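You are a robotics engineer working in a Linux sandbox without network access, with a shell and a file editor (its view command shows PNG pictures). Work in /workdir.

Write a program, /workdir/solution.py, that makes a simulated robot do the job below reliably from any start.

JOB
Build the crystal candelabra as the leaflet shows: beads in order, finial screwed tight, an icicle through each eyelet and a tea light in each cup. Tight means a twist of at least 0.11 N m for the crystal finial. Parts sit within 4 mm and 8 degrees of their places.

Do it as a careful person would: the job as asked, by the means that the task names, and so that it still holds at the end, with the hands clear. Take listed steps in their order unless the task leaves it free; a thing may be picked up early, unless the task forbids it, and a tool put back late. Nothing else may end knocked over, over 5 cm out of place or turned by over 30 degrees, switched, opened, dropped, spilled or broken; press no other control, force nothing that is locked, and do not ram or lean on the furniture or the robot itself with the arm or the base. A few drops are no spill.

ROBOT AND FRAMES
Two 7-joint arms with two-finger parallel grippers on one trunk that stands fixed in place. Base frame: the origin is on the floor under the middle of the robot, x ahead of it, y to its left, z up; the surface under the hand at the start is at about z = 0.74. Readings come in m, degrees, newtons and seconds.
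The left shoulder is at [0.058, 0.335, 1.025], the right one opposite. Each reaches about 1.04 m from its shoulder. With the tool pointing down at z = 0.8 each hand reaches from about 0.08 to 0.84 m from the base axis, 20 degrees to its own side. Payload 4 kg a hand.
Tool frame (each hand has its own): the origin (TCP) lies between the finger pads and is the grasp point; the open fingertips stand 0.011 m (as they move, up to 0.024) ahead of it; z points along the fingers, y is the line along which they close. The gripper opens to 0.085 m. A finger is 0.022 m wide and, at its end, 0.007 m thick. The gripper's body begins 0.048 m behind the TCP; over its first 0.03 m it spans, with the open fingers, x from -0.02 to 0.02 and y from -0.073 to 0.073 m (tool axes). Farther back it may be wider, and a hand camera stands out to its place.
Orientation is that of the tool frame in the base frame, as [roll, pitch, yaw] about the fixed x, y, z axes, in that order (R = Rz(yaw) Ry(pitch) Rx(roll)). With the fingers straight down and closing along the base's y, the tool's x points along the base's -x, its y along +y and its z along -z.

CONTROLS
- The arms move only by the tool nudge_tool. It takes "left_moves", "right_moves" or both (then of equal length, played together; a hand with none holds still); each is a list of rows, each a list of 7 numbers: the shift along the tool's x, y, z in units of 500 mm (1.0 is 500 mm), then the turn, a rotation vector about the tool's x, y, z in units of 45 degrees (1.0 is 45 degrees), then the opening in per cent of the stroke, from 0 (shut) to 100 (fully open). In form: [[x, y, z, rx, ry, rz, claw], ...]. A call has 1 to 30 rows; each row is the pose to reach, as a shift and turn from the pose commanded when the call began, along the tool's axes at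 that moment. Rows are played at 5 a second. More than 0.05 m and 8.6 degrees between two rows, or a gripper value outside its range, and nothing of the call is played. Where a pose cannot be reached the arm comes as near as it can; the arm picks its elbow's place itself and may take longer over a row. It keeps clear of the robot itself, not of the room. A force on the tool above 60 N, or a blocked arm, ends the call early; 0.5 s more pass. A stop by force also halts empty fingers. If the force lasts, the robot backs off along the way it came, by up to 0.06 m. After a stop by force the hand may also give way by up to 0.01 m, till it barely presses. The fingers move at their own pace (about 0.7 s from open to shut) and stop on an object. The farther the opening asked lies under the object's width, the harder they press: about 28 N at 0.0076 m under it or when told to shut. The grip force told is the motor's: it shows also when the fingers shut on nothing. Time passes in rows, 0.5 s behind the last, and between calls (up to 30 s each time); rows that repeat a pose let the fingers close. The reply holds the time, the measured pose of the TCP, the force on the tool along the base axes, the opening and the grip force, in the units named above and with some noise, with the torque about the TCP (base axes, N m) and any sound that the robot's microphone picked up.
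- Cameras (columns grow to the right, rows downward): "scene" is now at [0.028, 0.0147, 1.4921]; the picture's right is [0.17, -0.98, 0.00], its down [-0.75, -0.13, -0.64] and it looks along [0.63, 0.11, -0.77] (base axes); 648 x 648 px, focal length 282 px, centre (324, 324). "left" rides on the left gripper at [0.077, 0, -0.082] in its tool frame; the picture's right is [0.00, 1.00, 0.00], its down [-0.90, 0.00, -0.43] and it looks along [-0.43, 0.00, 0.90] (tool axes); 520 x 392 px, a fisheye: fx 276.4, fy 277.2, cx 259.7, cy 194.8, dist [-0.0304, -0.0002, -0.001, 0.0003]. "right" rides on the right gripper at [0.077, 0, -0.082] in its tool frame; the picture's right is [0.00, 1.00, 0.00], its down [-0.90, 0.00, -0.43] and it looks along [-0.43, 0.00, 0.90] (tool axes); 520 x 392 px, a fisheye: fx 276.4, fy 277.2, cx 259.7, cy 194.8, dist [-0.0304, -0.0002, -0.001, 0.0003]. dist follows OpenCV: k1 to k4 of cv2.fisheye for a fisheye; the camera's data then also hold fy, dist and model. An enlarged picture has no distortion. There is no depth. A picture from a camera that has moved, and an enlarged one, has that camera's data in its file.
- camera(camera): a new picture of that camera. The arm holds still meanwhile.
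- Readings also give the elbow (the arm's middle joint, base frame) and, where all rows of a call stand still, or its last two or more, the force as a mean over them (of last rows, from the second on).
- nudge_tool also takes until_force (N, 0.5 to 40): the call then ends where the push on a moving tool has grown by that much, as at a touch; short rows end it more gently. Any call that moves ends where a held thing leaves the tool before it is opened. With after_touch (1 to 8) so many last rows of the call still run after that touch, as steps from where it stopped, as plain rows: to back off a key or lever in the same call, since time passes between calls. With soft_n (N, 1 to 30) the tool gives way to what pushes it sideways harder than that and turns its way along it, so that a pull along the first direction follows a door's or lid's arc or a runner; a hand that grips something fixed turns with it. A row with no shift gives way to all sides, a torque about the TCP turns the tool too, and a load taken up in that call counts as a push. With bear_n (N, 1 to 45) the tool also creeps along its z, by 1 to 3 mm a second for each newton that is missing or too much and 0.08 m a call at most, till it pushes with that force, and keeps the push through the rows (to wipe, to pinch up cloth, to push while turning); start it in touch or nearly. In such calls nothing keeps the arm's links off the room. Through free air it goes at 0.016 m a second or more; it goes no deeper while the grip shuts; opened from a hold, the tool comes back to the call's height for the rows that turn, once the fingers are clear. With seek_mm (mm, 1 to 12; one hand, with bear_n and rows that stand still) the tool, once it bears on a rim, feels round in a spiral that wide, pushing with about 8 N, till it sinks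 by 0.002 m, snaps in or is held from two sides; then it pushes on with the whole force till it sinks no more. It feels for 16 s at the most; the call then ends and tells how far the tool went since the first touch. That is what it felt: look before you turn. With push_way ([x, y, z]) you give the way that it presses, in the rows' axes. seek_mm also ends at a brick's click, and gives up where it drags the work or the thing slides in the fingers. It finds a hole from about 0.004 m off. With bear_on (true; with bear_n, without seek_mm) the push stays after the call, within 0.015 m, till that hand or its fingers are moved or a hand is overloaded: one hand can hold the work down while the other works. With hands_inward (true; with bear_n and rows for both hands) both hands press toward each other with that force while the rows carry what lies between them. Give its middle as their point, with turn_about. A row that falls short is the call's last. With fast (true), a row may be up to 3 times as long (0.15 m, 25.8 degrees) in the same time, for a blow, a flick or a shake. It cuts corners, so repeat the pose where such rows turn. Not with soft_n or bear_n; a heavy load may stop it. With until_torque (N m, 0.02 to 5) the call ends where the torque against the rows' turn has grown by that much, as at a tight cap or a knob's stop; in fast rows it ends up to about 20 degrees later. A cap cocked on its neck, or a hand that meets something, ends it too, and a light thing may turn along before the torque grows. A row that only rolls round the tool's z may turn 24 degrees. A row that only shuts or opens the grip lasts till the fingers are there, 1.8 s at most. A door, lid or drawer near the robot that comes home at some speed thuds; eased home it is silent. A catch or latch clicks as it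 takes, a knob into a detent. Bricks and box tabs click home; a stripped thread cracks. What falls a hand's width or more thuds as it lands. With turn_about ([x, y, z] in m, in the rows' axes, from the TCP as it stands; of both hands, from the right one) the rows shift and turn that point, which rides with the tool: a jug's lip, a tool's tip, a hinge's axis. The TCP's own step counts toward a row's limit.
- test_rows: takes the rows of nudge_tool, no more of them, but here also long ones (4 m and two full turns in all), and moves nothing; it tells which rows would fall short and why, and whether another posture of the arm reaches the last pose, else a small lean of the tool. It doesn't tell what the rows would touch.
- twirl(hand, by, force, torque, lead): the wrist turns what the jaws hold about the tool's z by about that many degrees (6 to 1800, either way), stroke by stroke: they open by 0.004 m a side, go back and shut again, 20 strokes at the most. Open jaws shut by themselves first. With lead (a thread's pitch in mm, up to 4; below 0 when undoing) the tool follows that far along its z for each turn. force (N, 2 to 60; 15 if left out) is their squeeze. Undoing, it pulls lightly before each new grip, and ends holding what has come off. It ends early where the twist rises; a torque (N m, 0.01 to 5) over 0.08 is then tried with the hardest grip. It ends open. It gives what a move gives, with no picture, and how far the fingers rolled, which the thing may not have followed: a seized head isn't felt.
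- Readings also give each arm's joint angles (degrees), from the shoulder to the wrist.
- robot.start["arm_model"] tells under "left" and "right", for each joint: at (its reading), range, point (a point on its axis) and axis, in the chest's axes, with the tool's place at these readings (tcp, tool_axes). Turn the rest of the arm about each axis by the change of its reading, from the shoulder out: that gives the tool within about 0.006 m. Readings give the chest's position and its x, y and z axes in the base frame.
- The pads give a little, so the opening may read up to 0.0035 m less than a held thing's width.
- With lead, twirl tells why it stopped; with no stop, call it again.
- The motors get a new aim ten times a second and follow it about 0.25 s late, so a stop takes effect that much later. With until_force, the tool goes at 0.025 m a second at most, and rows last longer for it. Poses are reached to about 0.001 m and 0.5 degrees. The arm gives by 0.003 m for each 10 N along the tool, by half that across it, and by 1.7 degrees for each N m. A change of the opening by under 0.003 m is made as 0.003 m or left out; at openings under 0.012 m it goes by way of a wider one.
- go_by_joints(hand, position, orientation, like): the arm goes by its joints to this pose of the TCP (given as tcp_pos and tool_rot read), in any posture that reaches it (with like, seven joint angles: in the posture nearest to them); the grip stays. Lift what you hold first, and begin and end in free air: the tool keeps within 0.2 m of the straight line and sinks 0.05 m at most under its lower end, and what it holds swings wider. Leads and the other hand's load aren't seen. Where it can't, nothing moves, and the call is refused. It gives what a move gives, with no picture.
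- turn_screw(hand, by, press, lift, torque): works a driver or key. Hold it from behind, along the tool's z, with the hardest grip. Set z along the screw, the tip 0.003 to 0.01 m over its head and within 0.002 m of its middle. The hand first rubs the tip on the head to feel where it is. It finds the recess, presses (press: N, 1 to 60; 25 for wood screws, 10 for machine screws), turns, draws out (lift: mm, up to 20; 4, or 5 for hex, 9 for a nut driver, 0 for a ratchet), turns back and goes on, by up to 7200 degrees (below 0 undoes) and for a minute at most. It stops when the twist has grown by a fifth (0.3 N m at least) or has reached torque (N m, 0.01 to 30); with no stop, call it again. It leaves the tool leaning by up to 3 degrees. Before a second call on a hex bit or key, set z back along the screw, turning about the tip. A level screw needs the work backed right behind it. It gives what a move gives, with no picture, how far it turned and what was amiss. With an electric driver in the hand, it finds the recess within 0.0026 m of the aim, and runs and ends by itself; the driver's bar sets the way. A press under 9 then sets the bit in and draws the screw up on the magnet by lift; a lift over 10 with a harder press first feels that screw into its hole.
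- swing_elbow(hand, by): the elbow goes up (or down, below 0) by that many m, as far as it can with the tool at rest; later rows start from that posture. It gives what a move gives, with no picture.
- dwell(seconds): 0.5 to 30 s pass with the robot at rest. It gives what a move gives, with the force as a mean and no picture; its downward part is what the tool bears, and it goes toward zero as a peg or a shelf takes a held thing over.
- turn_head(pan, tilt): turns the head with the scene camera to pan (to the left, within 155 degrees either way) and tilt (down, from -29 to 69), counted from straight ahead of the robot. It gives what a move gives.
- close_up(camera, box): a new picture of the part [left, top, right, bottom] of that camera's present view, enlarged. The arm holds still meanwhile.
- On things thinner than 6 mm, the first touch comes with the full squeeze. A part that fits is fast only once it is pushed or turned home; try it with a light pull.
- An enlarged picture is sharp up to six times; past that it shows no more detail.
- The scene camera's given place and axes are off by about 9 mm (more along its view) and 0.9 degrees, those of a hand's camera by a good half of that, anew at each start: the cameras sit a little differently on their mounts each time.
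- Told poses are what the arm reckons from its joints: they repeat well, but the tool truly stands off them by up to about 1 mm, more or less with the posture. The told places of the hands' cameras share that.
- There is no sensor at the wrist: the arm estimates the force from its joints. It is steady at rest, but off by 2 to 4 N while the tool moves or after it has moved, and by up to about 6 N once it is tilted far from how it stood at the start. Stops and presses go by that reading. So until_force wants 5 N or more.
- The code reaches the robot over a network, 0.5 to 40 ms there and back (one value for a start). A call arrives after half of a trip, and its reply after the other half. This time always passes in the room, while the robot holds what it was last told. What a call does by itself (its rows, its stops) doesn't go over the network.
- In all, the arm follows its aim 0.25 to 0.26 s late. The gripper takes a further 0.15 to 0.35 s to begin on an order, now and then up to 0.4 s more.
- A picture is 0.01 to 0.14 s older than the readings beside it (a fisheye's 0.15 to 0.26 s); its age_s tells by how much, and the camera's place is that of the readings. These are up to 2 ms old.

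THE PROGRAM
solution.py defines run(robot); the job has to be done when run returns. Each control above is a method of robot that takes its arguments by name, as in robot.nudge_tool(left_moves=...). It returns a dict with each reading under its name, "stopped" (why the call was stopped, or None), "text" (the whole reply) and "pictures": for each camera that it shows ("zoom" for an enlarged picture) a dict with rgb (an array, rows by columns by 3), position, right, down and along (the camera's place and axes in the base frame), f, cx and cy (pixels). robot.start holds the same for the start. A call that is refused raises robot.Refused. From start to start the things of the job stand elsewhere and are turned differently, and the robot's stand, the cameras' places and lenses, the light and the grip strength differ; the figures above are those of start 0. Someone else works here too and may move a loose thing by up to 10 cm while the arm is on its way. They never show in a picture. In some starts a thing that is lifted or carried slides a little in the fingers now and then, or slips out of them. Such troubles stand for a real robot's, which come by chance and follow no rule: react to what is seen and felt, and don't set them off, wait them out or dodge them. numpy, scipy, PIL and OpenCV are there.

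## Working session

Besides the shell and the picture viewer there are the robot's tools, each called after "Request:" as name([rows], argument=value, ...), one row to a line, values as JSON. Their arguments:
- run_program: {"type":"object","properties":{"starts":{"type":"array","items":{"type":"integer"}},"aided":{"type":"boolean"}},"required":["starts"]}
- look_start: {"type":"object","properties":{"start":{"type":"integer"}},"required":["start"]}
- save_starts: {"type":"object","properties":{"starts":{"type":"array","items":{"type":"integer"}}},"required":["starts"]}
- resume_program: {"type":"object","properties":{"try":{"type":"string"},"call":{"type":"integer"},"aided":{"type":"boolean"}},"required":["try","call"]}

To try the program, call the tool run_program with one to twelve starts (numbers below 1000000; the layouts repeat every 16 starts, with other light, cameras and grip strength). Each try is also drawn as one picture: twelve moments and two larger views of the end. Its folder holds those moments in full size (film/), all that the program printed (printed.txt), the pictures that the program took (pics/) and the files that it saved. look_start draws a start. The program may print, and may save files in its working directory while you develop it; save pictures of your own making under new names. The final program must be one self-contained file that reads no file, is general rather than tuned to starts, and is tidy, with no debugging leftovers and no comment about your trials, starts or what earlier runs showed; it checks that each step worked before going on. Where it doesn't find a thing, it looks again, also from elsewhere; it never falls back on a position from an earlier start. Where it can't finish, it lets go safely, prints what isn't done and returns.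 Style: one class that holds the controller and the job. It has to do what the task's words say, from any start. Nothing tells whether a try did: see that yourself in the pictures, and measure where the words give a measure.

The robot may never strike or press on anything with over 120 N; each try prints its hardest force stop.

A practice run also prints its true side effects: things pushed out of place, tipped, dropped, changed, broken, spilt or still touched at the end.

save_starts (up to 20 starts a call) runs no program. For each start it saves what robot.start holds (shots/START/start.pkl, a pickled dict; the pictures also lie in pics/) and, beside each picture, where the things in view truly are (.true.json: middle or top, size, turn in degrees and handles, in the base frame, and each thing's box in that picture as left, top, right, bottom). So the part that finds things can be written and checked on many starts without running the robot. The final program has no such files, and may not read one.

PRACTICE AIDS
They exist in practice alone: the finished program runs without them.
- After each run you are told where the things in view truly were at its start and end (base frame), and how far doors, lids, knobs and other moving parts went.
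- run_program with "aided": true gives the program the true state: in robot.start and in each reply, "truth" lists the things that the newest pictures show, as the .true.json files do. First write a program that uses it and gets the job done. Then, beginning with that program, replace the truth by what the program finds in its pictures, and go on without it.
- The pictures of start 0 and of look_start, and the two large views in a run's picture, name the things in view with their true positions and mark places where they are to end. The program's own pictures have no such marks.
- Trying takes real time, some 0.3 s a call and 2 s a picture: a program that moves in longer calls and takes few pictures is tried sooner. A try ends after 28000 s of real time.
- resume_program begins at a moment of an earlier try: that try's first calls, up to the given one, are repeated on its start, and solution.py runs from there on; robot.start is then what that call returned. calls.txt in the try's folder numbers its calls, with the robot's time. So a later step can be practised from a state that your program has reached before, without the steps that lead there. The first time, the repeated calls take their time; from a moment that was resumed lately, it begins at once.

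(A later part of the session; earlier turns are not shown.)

```bash
cd /workdir; python dev/sm.py 018 | cut -c1-150
```

```text
== 018_start12
6 crown | [258 312s] STOP nudge_tool stopped in row 4 (left hand): the held thing left the tool; the commanded pose is now the measured one
6 crown | [258 312s] PRINT Looking again: the left hand did not arrive (stopped in row 4 (left hand): the held thing left the tool; the comm
6 crown | [364 407s] fit find_seat base 0.29 n188 d[-0.6 1.3 -4.5] w[0. 0. 0.]
6 crown | [364 407s] PRINT Looking again: the place of the crown is not where it was
8 finial | [549 638s] PRINT Looking again: the finial slipped out
8 finial | [665 741s] PRINT Looking again: the right hand did not arrive (stopped in row 13 (right hand): the arm was blocked (upper arm on s
8 finial | [779 862s] PRINT Looking again: the right hand did not arrive (stopped in row 14 (right hand): the arm was blocked (upper arm on s
8 finial | [780 862s] PRINT Looking again: the right hand did not arrive (stopped in row 1 (right hand): the arm was blocked (upper arm on so
8 finial | [781 863s] PRINT Looking again: the right hand did not arrive (stopped in row 1 (right hand): the arm was blocked (upper arm on so
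8 finial | [782 864s] PRINT Looking again: the right hand did not arrive (stopped in row 1 (right hand): the arm was blocked (upper arm on so
8 finial | [784 865s] PRINT Not done: finial, icicle, icicle, icicle, icicle, cup, cup, cup, cup, light, light, light, light, tightening the 
== 018_start2
7 bead | [265 318s] PRINT Looking again: no clear way for the left hand
10 icicle | [617 870s] STOP nudge_tool stopped in row 19 (left hand): the force on the tool changed by as much as was asked; the commanded pos
11 icicle | [642 911s] STOP nudge_tool stopped in row 19 (right hand): the force on the tool changed by as much as was asked; the commanded po
13 cup | [698 997s] fit confirm cup 0.47 n682 d[2.9 0.9 0.1] w[-2.5 4.9 3.2]
14 cup | [713 1022s] fit find_seat crown 0.31 n300 d[-2.2 -0.2 0.8] w[0. 0. 0.]
14 cup | [713 1022s] PRINT Looking again: the place of the cup is not where it was
14 cup | [816 1085s] PRINT Looking again: the crown was not found
14 cup | [910 1145s] Traceback (most recent call last):
14 cup |   File "/workdir/dev/full.py", line 56, in go
14 cup |     c.run()
14 cup |     ~~~~~^^
14 cup |   File "/workdir/dev/core.py", line 1710, in run
14 cup |     self.recover()
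14 cup |     ~~~~~~~~~~~~^^
14 cup |   File "/workdir/dev/core.py", line 1701, in recover
14 cup |     self.survey()
14 cup |     ~~~~~~~~~~~^^
14 cup |   File "/workdir/dev/core.py", line 1254, in survey
14 cup |     self.make_out(sum(views, []), np.vstack(spots))
14 cup |     ~~~~~~~~~~~~~^^^^^^^^^^^^^^^^^^^^^^^^^^^^^^^^^^
14 cup |   File "/workdir/dev/full.py", line 32, in make_out
14 cup |     super().make_out(views,spots); s.log('world',' '.join(f'{i.kind}{np.round(middle(i)[:2],3).tolist()}'+(f'@{tilt(i):.0f}' if ti
14 cup |     ~~~~~~~~~~~~~~~~^^^^^^^^^^^^^
14 cup |   File "/workdir/dev/core.py", line 1265, in make_out
14 cup |     self.find_candelabra([known.T, *bases], views)
14 cup |     ~~~~~~~~~~~~~~~~~~~~^^^^^^^^^^^^^^^^^^^^^^^^^^
14 cup |   File "/workdir/dev/core.py", line 1277, in find_candelabra
14 cup |     self.refit(CROWN, [self.built[CROWN].T @ pose(R=about_z(yaw)) for yaw in (0, -5, 5)], views)
14 cup |     ~~~~~~~~~~^^^^^^^^^^^^^^^^^^^^^^^^^^^^^^^^^^^^^^^^^^^^^^^^^^^^^^^^^^^^^^^^^^^^^^^^^^^^^^^^^^
14 cup |   File "/workdir/dev/core.py", line 1284, in refit
14 cup |     fits.append(fit(part, best_views(views, part, 5), without(self.parts(), part), 3 * MM, 0.6 * MM, UPRIGHT))
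14 cup |                 ~~~^^^^^^^^^^^^^^^^^^^^^^^^^^^^^^^^^^^^^^^^^^^^^^^^^^^^^^^^^^^^^^^^^^^^^^^^^^^^^^^^^^^^^^^^^^
14 cup |   File "/workdir/dev/full.py", line 12, in fit2
14 cup |     d=R.T@(middle(r)-middle(item))*1e3; w=R.T@np.degrees(turn_vector(r.T[:3,:3]@item.T[:3,:3].T))
14 cup |                                                          ~~~~~~~~~~~^^^^^^^^^^^^^^^^^^^^^^^^^^^^
14 cup |   File "/workdir/dev/core.py", line 38, in turn_vector
14 cup |     return Rotation.from_matrix(R).as_rotvec()
14 cup |            ~~~~~~~~~~~~~~~~~~~~^^^
14 cup |   File "scipy/spatial/transform/_rotation.pyx", line 1143, in scipy.spatial.transform._rotation.Rotation.from_matrix
14 cup | ValueError: Non-positive determinant (left-handed or null coordinate frame) in rotation matrix 0: [[7.7440e+08 1.5734e+09 1.9713e+
14 cup |  [1.5734e+09 3.1969e+09 4.0052e+12]
14 cup |  [1.9713e+12 4.0052e+12 5.0179e+15]].
  twist 0.04 [(2160, 0.06), (2175, 0.14), (2190, 0.19), (2205, 0.35)]
== 018_start3
2 bead | [158 146s] STOP nudge_tool stopped in row 1 (right hand): the held thing left the tool; the commanded pose is now the measured one
2 bead | [158 146s] PRINT Looking again: the right hand did not arrive (stopped in row 1 (right hand): the held thing left the tool; the co
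2 bead | [259 241s] STOP nudge_tool stopped in row 5 (left hand): the held thing left the tool; the commanded pose is now the measured one
2 bead | [259 241s] PRINT Looking again: the bead slipped out
2 bead | [373 329s] STOP nudge_tool stopped in row 6 (right hand): the held thing left the tool; the commanded pose is now the measured one
2 bead | [373 329s] PRINT Looking again: the bead slipped out
3 spacer | [512 473s] STOP nudge_tool stopped in row 6 (right hand): the held thing left the tool; the commanded pose is now the measured one
3 spacer | [512 473s] PRINT Looking again: the spacer slipped out
4 ball | [638 600s] STOP nudge_tool stopped in row 8 (right hand): the held thing left the tool; the commanded pose is now the measured one
4 ball | [638 600s] HEARD thud
4 ball | [638 600s] PRINT Looking again: the right hand did not arrive (stopped in row 8 (right hand): the held thing left the tool; the co
4 ball | [760 705s] STOP nudge_tool stopped in row 3 (right hand): the force on the tool changed by as much as was asked; the commanded pos
4 ball | [760 705s]  lower left 112.8 off [-1.3  3.6] [-1.7, -0.1, -1.2]
4 ball | [769 714s] STOP nudge_tool stopped in row 3 (right hand): the force on the tool changed by as much as was asked; the commanded pos
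4 ball | [769 714s]  lower left 112.8 off [ 1.  -1.3] [0.3, 1.7, -1.1]
4 ball | [777 721s] STOP nudge_tool stopped in row 3 (right hand): the force on the tool changed by as much as was asked; the commanded pos
4 ball | [777 721s]  lower left 113.3 off [ 0.5 -0.7] [0.1, 0.0, -0.4]
4 ball | [782 726s] fit find_seat base 0.39 n52 d[0.8 0.6 0.2] w[ 0. 0. -0.]
4 ball | [785 729s] STOP nudge_tool stopped in row 2 (right hand): the force on the tool changed by as much as was asked; the commanded pos
4 ball | [785 729s]  lower left 113.9 off [ 1.3 -0.1] [-1.0, 1.0, -0.8]
4 ball | [786 729s] PRINT Looking again: the ball does not go in
4 ball | [890 794s] Traceback (most recent call last):
4 ball |   File "/workdir/dev/full.py", line 56, in go
4 ball |     c.run()
4 ball |     ~~~~~^^
4 ball |   File "/workdir/dev/core.py", line 1710, in run
4 ball |     self.recover()
4 ball |     ~~~~~~~~~~~~^^
4 ball |   File "/workdir/dev/core.py", line 1701, in recover
4 ball |     self.survey()
4 ball |     ~~~~~~~~~~~^^
4 ball |   File "/workdir/dev/core.py", line 1254, in survey
4 ball |     self.make_out(sum(views, []), np.vstack(spots))
4 ball |     ~~~~~~~~~~~~~^^^^^^^^^^^^^^^^^^^^^^^^^^^^^^^^^^
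4 ball |   File "/workdir/dev/full.py", line 32, in make_out
4 ball |     super().make_out(views,spots); s.log('world',' '.join(f'{i.kind}{np.round(middle(i)[:2],3).tolist()}'+(f'@{tilt(i):.0f}' if ti
4 ball |     ~~~~~~~~~~~~~~~~^^^^^^^^^^^^^
4 ball |   File "/workdir/dev/core.py", line 1265, in make_out
4 ball |     self.find_candelabra([known.T, *bases], views)
4 ball |     ~~~~~~~~~~~~~~~~~~~~^^^^^^^^^^^^^^^^^^^^^^^^^^
4 ball |   File "/workdir/dev/core.py", line 1275, in find_candelabra
4 ball |     self.refit(BASE, [pose([*T[:2, 3], MAT_TOP], T[:3, :3]) for T in bases], views)
4 ball |     ~~~~~~~~~~^^^^^^^^^^^^^^^^^^^^^^^^^^^^^^^^^^^^^^^^^^^^^^^^^^^^^^^^^^^^^^^^^^^^^
4 ball |   File "/workdir/dev/core.py", line 1284, in refit
4 ball |     fits.append(fit(part, best_views(views, part, 5), without(self.parts(), part), 3 * MM, 0.6 * MM, UPRIGHT))
4 ball |                 ~~~^^^^^^^^^^^^^^^^^^^^^^^^^^^^^^^^^^^^^^^^^^^^^^^^^^^^^^^^^^^^^^^^^^^^^^^^^^^^^^^^^^^^^^^^^^
4 ball |   File "/workdir/dev/full.py", line 12, in fit2
4 ball |     d=R.T@(middle(r)-middle(item))*1e3; w=R.T@np.degrees(turn_vector(r.T[:3,:3]@item.T[:3,:3].T))
4 ball |                                                          ~~~~~~~~~~~^^^^^^^^^^^^^^^^^^^^^^^^^^^^
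4 ball |   File "/workdir/dev/core.py", line 38, in turn_vector
4 ball |     return Rotation.from_matrix(R).as_rotvec()
4 ball |            ~~~~~~~~~~~~~~~~~~~~^^^
4 ball |   File "scipy/spatial/transform/_rotation.pyx", line 1143, in scipy.spatial.transform._rotation.Rotation.from_matrix
4 ball | ValueError: Non-positive determinant (left-handed or null coordinate frame) in rotation matrix 0: [[ 0.     -0.      0.0002]
4 ball |  [-0.      0.     -0.0001]
4 ball |  [ 0.0002 -0.0001  0.8161]].
== 018_start5
[115 55s] worl missing {'bead': 1}
5 spacer | [309 341s] fit measure spacer 0.74 n408 d[-0.8 1.2 -5.3] w[ 0.1 12.5 0.3]
6 crown | [337 386s] fit take crown 0.07 n1045 d[-1.5 -0.8 0. ] w[-0. -0. -0.1]
6 crown | [337 386s] PRINT Looking again: the crown is not where it was
[438 445s] wor missing {'bead': 1}
[536 520s] wor missing {'bead': 1}
[624 594s] wor missing {'bead': 1}
7 bead | [649 653s] PRINT Looking again: no bead was found
7 bead | [749 712s] PRINT Looking again: the crown was not found
7 bead | [846 778s] PRINT Looking again: the base was not found
7 bead | [933 836s] Traceback (most recent call last):
7 bead |   File "/workdir/dev/full.py", line 56, in go
7 bead |     c.run()
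7 bead |     ~~~~~^^
7 bead |   File "/workdir/dev/core.py", line 1710, in run
7 bead |     self.recover()
7 bead |     ~~~~~~~~~~~~^^
7 bead |   File "/workdir/dev/core.py", line 1701, in recover
7 bead |     self.survey()
7 bead |     ~~~~~~~~~~~^^
7 bead |   File "/workdir/dev/core.py", line 1254, in survey
7 bead |     self.make_out(sum(views, []), np.vstack(spots))
7 bead |     ~~~~~~~~~~~~~^^^^^^^^^^^^^^^^^^^^^^^^^^^^^^^^^^
7 bead |   File "/workdir/dev/full.py", line 32, in make_out
7 bead |     super().make_out(views,spots); s.log('world',' '.join(f'{i.kind}{np.round(middle(i)[:2],3).tolist()}'+(f'@{tilt(i):.0f}' if ti
7 bead |     ~~~~~~~~~~~~~~~~^^^^^^^^^^^^^
7 bead |   File "/workdir/dev/core.py", line 1265, in make_out
7 bead |     self.find_candelabra([known.T, *bases], views)
7 bead |     ~~~~~~~~~~~~~~~~~~~~^^^^^^^^^^^^^^^^^^^^^^^^^^
7 bead |   File "/workdir/dev/core.py", line 1275, in find_candelabra
7 bead |     self.refit(BASE, [pose([*T[:2, 3], MAT_TOP], T[:3, :3]) for T in bases], views)
7 bead |     ~~~~~~~~~~^^^^^^^^^^^^^^^^^^^^^^^^^^^^^^^^^^^^^^^^^^^^^^^^^^^^^^^^^^^^^^^^^^^^^
7 bead |   File "/workdir/dev/core.py", line 1284, in refit
7 bead |     fits.append(fit(part, best_views(views, part, 5), without(self.parts(), part), 3 * MM, 0.6 * MM, UPRIGHT))
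7 bead |                 ~~~^^^^^^^^^^^^^^^^^^^^^^^^^^^^^^^^^^^^^^^^^^^^^^^^^^^^^^^^^^^^^^^^^^^^^^^^^^^^^^^^^^^^^^^^^^
7 bead |   File "/workdir/dev/full.py", line 12, in fit2
7 bead |     d=R.T@(middle(r)-middle(item))*1e3; w=R.T@np.degrees(turn_vector(r.T[:3,:3]@item.T[:3,:3].T))
7 bead |                                                          ~~~~~~~~~~~^^^^^^^^^^^^^^^^^^^^^^^^^^^^
7 bead |   File "/workdir/dev/core.py", line 38, in turn_vector
7 bead |     return Rotation.from_matrix(R).as_rotvec()
7 bead |            ~~~~~~~~~~~~~~~~~~~~^^^
7 bead |   File "scipy/spatial/transform/_rotation.pyx", line 1143, in scipy.spatial.transform._rotation.Rotation.from_matrix
7 bead | ValueError: Non-positive determinant (left-handed or null coordinate frame) in rotation matrix 0: [[1.2079e+25 1.1385e+25 1.4019e+
7 bead |  [1.1385e+25 1.0731e+25 1.3213e+29]
7 bead |  [1.4019e+29 1.3213e+29 1.6270e+33]].
== 018_start7
4 ball | [194 202s] fit measure ball 0.44 n284 d[-0.2 -0.9 0.3] w[-0.9 -0.5 -0.8]
12 icicle | [590 874s] fit check_grip icicle 0.31 n39 d[-0.1 0.1 -0.1] w[0.1 0.7 0. ]
12 icicle | [590 874s] PRINT Looking again: the icicle is not seen in the fingers
13 cup | [724 1013s] fit find_seat crown 0.56 n312 d[-4.4 -0.8 -2.8] w[ 0. 0. -0.]
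13 cup | [728 1019s] STOP nudge_tool stopped in row 12 (right hand): the force on the tool changed by as much as was asked; the commanded p
13 cup | [728 1019s]  lower left 2.8 off [0.5 0.2] [-0.2, -1.0, 1.9]
13 cup | [733 1024s] fit find_seat crown 0.11 n379 d[-3.1 0.1 -0.1] w[-0. -0. 0.]
13 cup | [733 1024s] PRINT Looking again: the place of the cup is not where it was
13 cup | [840 1093s] PRINT Looking again: the crown was not found
13 cup | [937 1155s] Traceback (most recent call last):
13 cup |   File "/workdir/dev/full.py", line 56, in go
13 cup |     c.run()
13 cup |     ~~~~~^^
13 cup |   File "/workdir/dev/core.py", line 1710, in run
13 cup |     self.recover()
13 cup |     ~~~~~~~~~~~~^^
13 cup |   File "/workdir/dev/core.py", line 1701, in recover
13 cup |     self.survey()
13 cup |     ~~~~~~~~~~~^^
13 cup |   File "/workdir/dev/core.py", line 1254, in survey
13 cup |     self.make_out(sum(views, []), np.vstack(spots))
13 cup |     ~~~~~~~~~~~~~^^^^^^^^^^^^^^^^^^^^^^^^^^^^^^^^^^
13 cup |   File "/workdir/dev/full.py", line 32, in make_out
13 cup |     super().make_out(views,spots); s.log('world',' '.join(f'{i.kind}{np.round(middle(i)[:2],3).tolist()}'+(f'@{tilt(i):.0f}' if ti
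13 cup |     ~~~~~~~~~~~~~~~~^^^^^^^^^^^^^
13 cup |   File "/workdir/dev/core.py", line 1265, in make_out
13 cup |     self.find_candelabra([known.T, *bases], views)
13 cup |     ~~~~~~~~~~~~~~~~~~~~^^^^^^^^^^^^^^^^^^^^^^^^^^
13 cup |   File "/workdir/dev/core.py", line 1277, in find_candelabra
13 cup |     self.refit(CROWN, [self.built[CROWN].T @ pose(R=about_z(yaw)) for yaw in (0, -5, 5)], views)
13 cup |     ~~~~~~~~~~^^^^^^^^^^^^^^^^^^^^^^^^^^^^^^^^^^^^^^^^^^^^^^^^^^^^^^^^^^^^^^^^^^^^^^^^^^^^^^^^^^
13 cup |   File "/workdir/dev/core.py", line 1284, in refit
13 cup |     fits.append(fit(part, best_views(views, part, 5), without(self.parts(), part), 3 * MM, 0.6 * MM, UPRIGHT))
13 cup |                 ~~~^^^^^^^^^^^^^^^^^^^^^^^^^^^^^^^^^^^^^^^^^^^^^^^^^^^^^^^^^^^^^^^^^^^^^^^^^^^^^^^^^^^^^^^^^^
13 cup |   File "/workdir/dev/full.py", line 12, in fit2
13 cup |     d=R.T@(middle(r)-middle(item))*1e3; w=R.T@np.degrees(turn_vector(r.T[:3,:3]@item.T[:3,:3].T))
13 cup |                                                          ~~~~~~~~~~~^^^^^^^^^^^^^^^^^^^^^^^^^^^^
13 cup |   File "/workdir/dev/core.py", line 38, in turn_vector
13 cup |     return Rotation.from_matrix(R).as_rotvec()
13 cup |            ~~~~~~~~~~~~~~~~~~~~^^^
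13 cup |   File "scipy/spatial/transform/_rotation.pyx", line 1143, in scipy.spatial.transform._rotation.Rotation.from_matrix
13 cup | ValueError: Non-positive determinant (left-handed or null coordinate frame) in rotation matrix 0: [[ 6.2112e+75 -4.2971e+73  1.250
13 cup |  [-4.2971e+73  2.9728e+71 -8.6476e+69]
13 cup |  [ 1.2500e+72 -8.6476e+69  2.5155e+68]].
  twist 0.03 [(2160, 0.09), (2175, 0.19), (2190, 0.06), (2205, 0.23)]
== 018_start9
[116 56s] worl missing {'bead': 1}
11 icicle | [629 882s] STOP nudge_tool stopped in row 19 (right hand): the force on the tool changed by as much as was asked; the commanded po
12 icicle | [653 920s] STOP nudge_tool stopped in row 19 (right hand): the force on the tool changed by as much as was asked; the commanded po
13 cup | [683 962s] fit confirm cup 0.36 n717 d[-7.1 0.5 -3.1] w[ 0.3 -0.1 -1.8]
13 cup | [683 962s] PRINT Looking again: the cup is not in its place
13 cup | [784 1018s] PRINT Looking again: the crown was not found
13 cup | [861 1070s] Traceback (most recent call last):
13 cup |   File "/workdir/dev/full.py", line 56, in go
13 cup |     c.run()
13 cup |     ~~~~~^^
13 cup |   File "/workdir/dev/core.py", line 1710, in run
13 cup |     self.recover()
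13 cup |     ~~~~~~~~~~~~^^
13 cup |   File "/workdir/dev/core.py", line 1701, in recover
13 cup |     self.survey()
13 cup |     ~~~~~~~~~~~^^
13 cup |   File "/workdir/dev/core.py", line 1254, in survey
13 cup |     self.make_out(sum(views, []), np.vstack(spots))
13 cup |     ~~~~~~~~~~~~~^^^^^^^^^^^^^^^^^^^^^^^^^^^^^^^^^^
13 cup |   File "/workdir/dev/full.py", line 32, in make_out
13 cup |     super().make_out(views,spots); s.log('world',' '.join(f'{i.kind}{np.round(middle(i)[:2],3).tolist()}'+(f'@{tilt(i):.0f}' if ti
13 cup |     ~~~~~~~~~~~~~~~~^^^^^^^^^^^^^
13 cup |   File "/workdir/dev/core.py", line 1265, in make_out
13 cup |     self.find_candelabra([known.T, *bases], views)
13 cup |     ~~~~~~~~~~~~~~~~~~~~^^^^^^^^^^^^^^^^^^^^^^^^^^
13 cup |   File "/workdir/dev/core.py", line 1277, in find_candelabra
13 cup |     self.refit(CROWN, [self.built[CROWN].T @ pose(R=about_z(yaw)) for yaw in (0, -5, 5)], views)
13 cup |     ~~~~~~~~~~^^^^^^^^^^^^^^^^^^^^^^^^^^^^^^^^^^^^^^^^^^^^^^^^^^^^^^^^^^^^^^^^^^^^^^^^^^^^^^^^^^
13 cup |   File "/workdir/dev/core.py", line 1284, in refit
13 cup |     fits.append(fit(part, best_views(views, part, 5), without(self.parts(), part), 3 * MM, 0.6 * MM, UPRIGHT))
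13 cup |                 ~~~^^^^^^^^^^^^^^^^^^^^^^^^^^^^^^^^^^^^^^^^^^^^^^^^^^^^^^^^^^^^^^^^^^^^^^^^^^^^^^^^^^^^^^^^^^
13 cup |   File "/workdir/dev/full.py", line 12, in fit2
13 cup |     d=R.T@(middle(r)-middle(item))*1e3; w=R.T@np.degrees(turn_vector(r.T[:3,:3]@item.T[:3,:3].T))
13 cup |                                                          ~~~~~~~~~~~^^^^^^^^^^^^^^^^^^^^^^^^^^^^
13 cup |   File "/workdir/dev/core.py", line 38, in turn_vector
13 cup |     return Rotation.from_matrix(R).as_rotvec()
13 cup |            ~~~~~~~~~~~~~~~~~~~~^^^
13 cup |   File "scipy/spatial/transform/_rotation.pyx", line 1143, in scipy.spatial.transform._rotation.Rotation.from_matrix
13 cup | ValueError: Non-positive determinant (left-handed or null coordinate frame) in rotation matrix 0: [[ 1.1775e+56 -1.8575e+55 -2.059
13 cup |  [-1.8575e+55  2.9304e+54  3.2491e+58]
13 cup |  [-2.0596e+59  3.2491e+58  3.6026e+62]].
  twist 0.06 [(2145, 0.06), (2160, 0.08), (2175, 0.16), (2190, 0.32)]
```

```bash
cd /workdir && ls && wc -l src/*.py dev/*.py && cat src/a_geometry.py src/b_shapes.py
```

```text
all_scene.png
dev
m.jpg
m2.jpg
o1.txt
o2.txt
pics
runs
shots
solution.py
src
start0
   106 src/a_geometry.py
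   182 src/b_shapes.py
   236 src/c_vision.py
   231 src/c_wsearch.py
   179 src/d_arm.py
   370 src/e_control.py
   420 src/f_job.py
    55 dev/cal0.py
  1724 dev/core.py
    16 dev/d1.py
    11 dev/dbg.py
    20 dev/devbot.py
    41 dev/dry.py
     7 dev/ed.py
    28 dev/exp.py
    58 dev/full.py
    17 dev/grid.py
    56 dev/lib0.py
    12 dev/lm.py
    17 dev/mo.py
    11 dev/mont.py
     8 dev/pm.py
    22 dev/sm.py
    15 dev/t1.py
    16 dev/t10.py
    11 dev/t11.py
    14 dev/t12.py
     9 dev/t13.py
    13 dev/t14.py
    14 dev/t15.py
    14 dev/t16.py
    15 dev/t2.py
     8 dev/t3.py
    23 dev/t4.py
    16 dev/t5.py
    18 dev/t6.py
    17 dev/t7.py
    30 dev/t8.py
    12 dev/t9.py
     5 dev/tr.py
    70 dev/vt.py
    30 dev/x1.py
    21 dev/x2.py
  4198 total
"""Builds the crystal candelabra of the leaflet with two arms and their cameras.

Things are found by fitting their shapes to the edges in pictures.  Each is gripped
in a way that leaves room both where it lies and where it goes, is measured again in
the hand, is lowered under a force limit and is looked at once more in its place.
Poses are 4 x 4 matrices in the base frame; shapes are written in millimetres.
"""
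from collections import Counter
from contextlib import suppress
from functools import lru_cache
from itertools import combinations, islice, product
from types import SimpleNamespace

import cv2
import numpy as np
from scipy.optimize import least_squares
from scipy.spatial import cKDTree
from scipy.spatial.transform import Rotation

MM = 0.001
TABLE_TOP, MAT_TOP = 0.740, 0.748
MAT = np.array([0.16, 0.38])
UP = np.array([0.0, 0.0, 1.0])


# ---------------------------------------------------------------------- geometry

def unit(v):
    v = np.asarray(v, float)
    return v / np.maximum(np.linalg.norm(v, axis=-1, keepdims=True), 1e-12)


def turn(vector):
    return cv2.Rodrigues(np.asarray(vector, float))[0]


def turn_vector(R):
    return Rotation.from_matrix(R).as_rotvec()


def about_y(degrees):
    return turn([0, np.radians(degrees), 0])


def about_z(degrees):
    return turn([0, 0, np.radians(degrees)])


def angle(a, b):
    return np.degrees(np.arccos(np.clip(unit(a) @ unit(b), -1, 1)))


def swing(a, b):
    """The shortest rotation that takes direction a to direction b."""
    axis = np.cross(a, b)
    if np.linalg.norm(axis) < 1e-9:
        axis = np.cross(a, [0.6, 0.8, 0.0])
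    return turn(unit(axis) * np.radians(angle(a, b)))


def pose(position=(0, 0, 0), R=np.eye(3)):
    T = np.eye(4)
    T[:3, :3], T[:3, 3] = R, position
    return T


def inverse(T):
    return pose(-T[:3, :3].T @ T[:3, 3], T[:3, :3].T)


def apply(T, points):
    return np.asarray(points) @ T[:3, :3].T + T[:3, 3]


def shifted(T, by):
    return pose(T[:3, 3] + by, T[:3, :3])


def turned(T, R, centre):
    return pose(centre + R @ (T[:3, 3] - centre), R @ T[:3, :3])


def heading(T):
    return np.degrees(np.arctan2(T[1, 0], T[0, 0]))


def squared(T, like):
    """A pose of a four-sided thing, turned by quarters about its axis to be nearest to another."""
    return T @ pose(R=about_z(90 * round(heading(inverse(T) @ like) / 90)))


def wrap(degrees, period=360):
    return (degrees + period / 2) % period - period / 2


def either_way(limit, step):
    return sorted(np.arange(-limit, limit + step / 2, step), key=abs)


def cross_box(origins, directions, low, high):
    """Where rays enter and leave a box."""
    directions = np.where(np.abs(directions) < 1e-9, 1e-9, directions)
    a, b = (low - origins) / directions, (high - origins) / directions
    near, far = np.minimum(a, b).T, np.maximum(a, b).T
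    return np.maximum(np.maximum(near[0], near[1]), near[2]), np.minimum(np.minimum(far[0], far[1]), far[2])


# ------------------------------------------------------------------------ shapes
# A piece has edge samples (point, tangent, normals of the two faces, sharpness) and
# a solid that hides what is behind it.  Edges of sharpness 0 show only as an outline,
# those of sharpness 2 also through the thing's own glass.

def lathe(profile, at=(0, 0), step=1.5):
    """A body of revolution; its profile (radius, height, sharp) runs up the outside."""
    profile = np.array(profile, float)
    rz = profile[:, :2]
    sides = np.roll(rz, -1, 0) - rz
    normals = unit(sides[:, ::-1] * [1, -1])

    def spun(pair, phi):
        return np.c_[pair[0] * np.cos(phi), pair[0] * np.sin(phi), np.full(len(phi), pair[1])]

    edges = []
    for i, (radius, _, sharp) in enumerate(profile):
        if radius > 0.8:
            phi = np.linspace(0, 2 * np.pi, max(8, int(2 * np.pi * radius / step)), endpoint=False)
            edges.append(np.c_[spun(rz[i], phi), spun((1, 0), phi + np.pi / 2), spun(normals[i - 1], phi),
                               spun(normals[i], phi), np.full(len(phi), sharp)])
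        if normals[i, 0] > 0.05 and radius < 40:
            phi, half = np.linspace(0, 2 * np.pi, 40, endpoint=False), np.pi / 40
            count = max(1, round(np.linalg.norm(sides[i]) / step))
            for share in (np.arange(count) + 0.5) / count:
                edges.append(np.c_[spun(rz[i] + share * sides[i], phi), spun(unit(sides[i]), phi),
                                   spun(normals[i], phi - half), spun(normals[i], phi + half), 0 * phi])
    edges = np.vstack(edges)
    edges[:, :3] = (edges[:, :3] + [*at, 0]) * MM
    radius, low, high = rz[:, 0].max(), rz[:, 1].min(), rz[:, 1].max()
    section = np.zeros((int((high - low) * 4) + 3, int(radius * 6) + 3), np.uint8)
    cv2.fillPoly(section, [np.round((rz - [0, low]) * 4 + [0, 1]).astype(np.int32)], 1)
    solid = SimpleNamespace(origin=np.array([*at, low]) * MM, section=cv2.erode(section, np.ones((3, 3))) > 0,
                            low=np.array([-radius, -radius, 0]) * MM,
                            high=np.array([radius, radius, high - low]) * MM)
    return edges, solid


def block(x, y, z, sharp=1, step=1.5, hollow=False):
    """A box between the given limits, or with hollow the mouth of a square hole."""
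    limits = np.array([x, y, z], float)
    edges = []
    for along in range(3):
        a, b = (along + 1) % 3, (along + 2) % 3
        count = max(2, round(np.ptp(limits[along]) / step))
        for i, j in product((0, 1), repeat=2):
            if hollow and (along == 2 or (i if a == 2 else j) == 0):
                continue
            rows = np.zeros((count, 13))
            rows[:, along] = limits[along, 0] + np.ptp(limits[along]) * (np.arange(count) + 0.5) / count
            rows[:, [a, b, 3 + along, 6 + a, 9 + b, 12]] = limits[a, i], limits[b, j], 1, 2 * i - 1, 2 * j - 1, sharp
            edges.append(rows)
    edges = np.vstack(edges)
    edges[:, :3] *= MM
    low, high = limits[:, 0] + 0.3, limits[:, 1] - 0.3
    return edges, None if hollow else SimpleNamespace(origin=np.zeros(3), section=None, low=low * MM, high=high * MM)


def square(half, z, **options):
    return block((-half, half), (-half, half), z, **options)


def around(radius, first):
    return [radius * about_z(first + 90 * i)[:2, 0] for i in range(4)]


def mirrored(lower, height):
    return lower + [(radius, height - z, sharp) for radius, z, sharp in lower[::-1]]


SOCKETS, EYELETS = around(77.5, 0), around(77.5, 45)
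PROFILES = {
    "foot": [(6.2, 0, 1), (25, 0, 1), (25, 7, 1), (11, 26, 1), (7.2, 26, 1), (6.2, 25, 1)],
    "spacer": mirrored([(6.2, 1, 1), (7.2, 0, 1), (13, 0, 1), (14, 1, 1)], 10),
    "bead": mirrored([(6.2, 0.8, 1), (7, 0, 0), (9.5, 0, 0), (14.5, 4.5, 0), (16.5, 10.6, 0)], 28),
    "ball": mirrored([(6.2, 0.8, 0), (7, 0, 1), (11.5, 0, 0), (18.5, 5.7, 0), (21.3, 14.4, 0)], 38),
    "finial": [(0, 12, 0), (3.2, 12, 0), (3.2, 1, 1), (4.2, 0, 1), (11, 0, 1), (11, 14, 1), (8.7, 14, 0),
               (13.5, 21, 0), (13.6, 31.5, 0), (0.8, 51.5, 0), (0, 51.5, 0)],
    "icicle": [(0, 0, 0), (0.6, 0, 0), (1.2, 10, 0), (3.2, 48, 0), (6.4, 48, 0), (7.2, 49, 0), (7.2, 59, 0),
               (4, 63, 0), (0, 63, 0)],
    "cup": [(0, 0, 0), (3.7, 0, 0), (5, 2, 0), (5, 13, 0), (9, 13, 1), (9, 19, 2), (22.5, 22, 0), (22.5, 25, 2),
            (22.5, 35, 2), (21, 35, 0), (20, 34, 1), (20, 25, 0), (0, 25, 0)],
    "light": [(0, 0, 0), (18.2, 0, 1), (18.9, 0.8, 0), (18.9, 17.8, 1), (17.2, 18, 1), (2, 18, 0), (2, 21, 0),
              (4, 26, 0), (2.5, 33, 0), (0.4, 39, 0), (0, 39, 0)],
    "socket": [(5.3, 0, 0), (9.7, 0, 1), (9.7, 15, 1), (6.6, 15, 1), (5.3, 13.7, 1)],
    "eyelet": [(4.2, 0, 0), (8.2, 0, 1), (8.2, 8, 1), (5.3, 8, 1), (4.2, 6.9, 1)],
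    "hoop": [(77.5 + 3.2 * np.sin(a), 4 - 3.2 * np.cos(a), 0) for a in np.arange(12) * np.pi / 6],
    "stud": [(0, 169, 0), (2.75, 169, 0), (2.9, 181.5, 0), (1.8, 183, 1), (0, 183, 0)],
}


BLOCKS = {"mat": ((-160, 160), (-380, 380), (-8, 0)), "leaflet": ((0, 6), (-210, 210), (0, 310)),
          "icicle rack": ((-84, 84), (-25, 25), (0, 56)), "cup rack": ((-22, 22), (-135, 135), (0, 20))}


def pieces_of(kind):
    if kind in BLOCKS:
        return [block(*BLOCKS[kind], step=4)]
    if kind == "base":
        return [square(58, (0, 12.5), step=3), square(4, (12.5, 166)),
                lathe(PROFILES["stud"], step=0.7)]
    if kind == "crown":
        return ([square(13, (0, 18)), square(5.3, (17, 18), hollow=True), square(4.3, (16, 17), hollow=True),
                 block((-68, 68), (-4.5, 4.5), (0, 8), step=3), block((-4.5, 4.5), (-68, 68), (0, 8), step=3),
                 lathe(PROFILES["hoop"], step=3)]
                + [lathe(PROFILES["socket"], at) for at in SOCKETS]
                + [lathe(PROFILES["eyelet"], at) for at in EYELETS])
    return [lathe(PROFILES[kind])]


def box_surface(low, high, step):
    axes = [np.linspace(a, b, int((b - a) / step) + 2) for a, b in zip(low, high)]
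    points = np.stack(np.meshgrid(*axes), axis=-1).reshape(-1, 3)
    return points[((points == low) | (points == high)).any(1)]


@lru_cache(None)
def shape(kind):
    pieces = pieces_of(kind)
    edges, solids = np.vstack([edges for edges, _ in pieces]), [solid for _, solid in pieces if solid]
    faces = [box_surface(solid.low, solid.high, max(5 * MM, (solid.high - solid.low).max() / 36))
             for solid in solids if solid.section is None]
    points = np.vstack([edges[:, :3], *faces])
    centre = (points.min(0) + points.max(0)) / 2
    cloud = points[np.unique(np.round(points / (3 * MM)), axis=0, return_index=True)[1]]
    return SimpleNamespace(edges=edges, solids=solids, cloud=cloud, centre=centre,
                           radius=np.linalg.norm(points - centre, axis=1).max(), height=points[:, 2].max(),
                           width=np.hypot(points[:, 0], points[:, 1]).max())


def thing(kind, T):
    return SimpleNamespace(kind=kind, T=T)


def middle(item):
    return apply(item.T, shape(item.kind).centre)


def without(things, item):
    return [other for other in things if other is not item]


def among(item, things):
    return any(other is item for other in things)


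def cloud_of(things):
    return np.vstack([np.zeros((1, 3)), *(apply(item.T, shape(item.kind).cloud) for item in things)])


def tilt_of(item):
    return angle(item.T[:3, 2], UP)


def stood_up(item):
    """A nearly upright thing set quite upright about its middle."""
    return thing(item.kind, turned(item.T, swing(item.T[:3, 2], UP), middle(item)))


def fingertip(width):
    """How far the fingertips stand ahead of the TCP at this opening."""
    return 24.3 * MM - 57 * MM + np.sqrt((57 * MM) ** 2 - (width / 2 - 5.5 * MM) ** 2)


@lru_cache(None)
def hand_boxes(width):
    """The hand as boxes (low and high corner) in the tool frame; the first two are the pads."""
    w, tip = width / 2 / MM, fingertip(width) / MM
    finger = [((-11, w, tip - 38), (11, w + 7, tip)),
              ((-8, w, tip - 42), (8, w + 14, tip - 6)),
              ((-16, w, tip - 56), (16, w + 32, tip - 39)),
              ((-20, min(w, 20), -94), (20, max(w + 32, 58), tip - 50)),
              ((-20, 0, -94), (20, 74, tip - 78))]
    boxes = []
    for (x0, y0, z0), (x1, y1, z1) in finger:
        boxes += [((x0, y0, z0), (x1, y1, z1)), ((x0, -y1, z0), (x1, -y0, z1))]
    boxes += [((-20, -44, -102), (20, 44, -48)), ((-38, -38, -330), (38, 38, -100)),
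              ((-58, -19, -123), (-30, 19, -83)), ((63, -15, -117), (100, 15, -80)),
              ((30, -8, -130), (70, 8, -102)), ((30, -54, -172), (82, 54, -138))]
    return np.array(boxes, float) * MM
```

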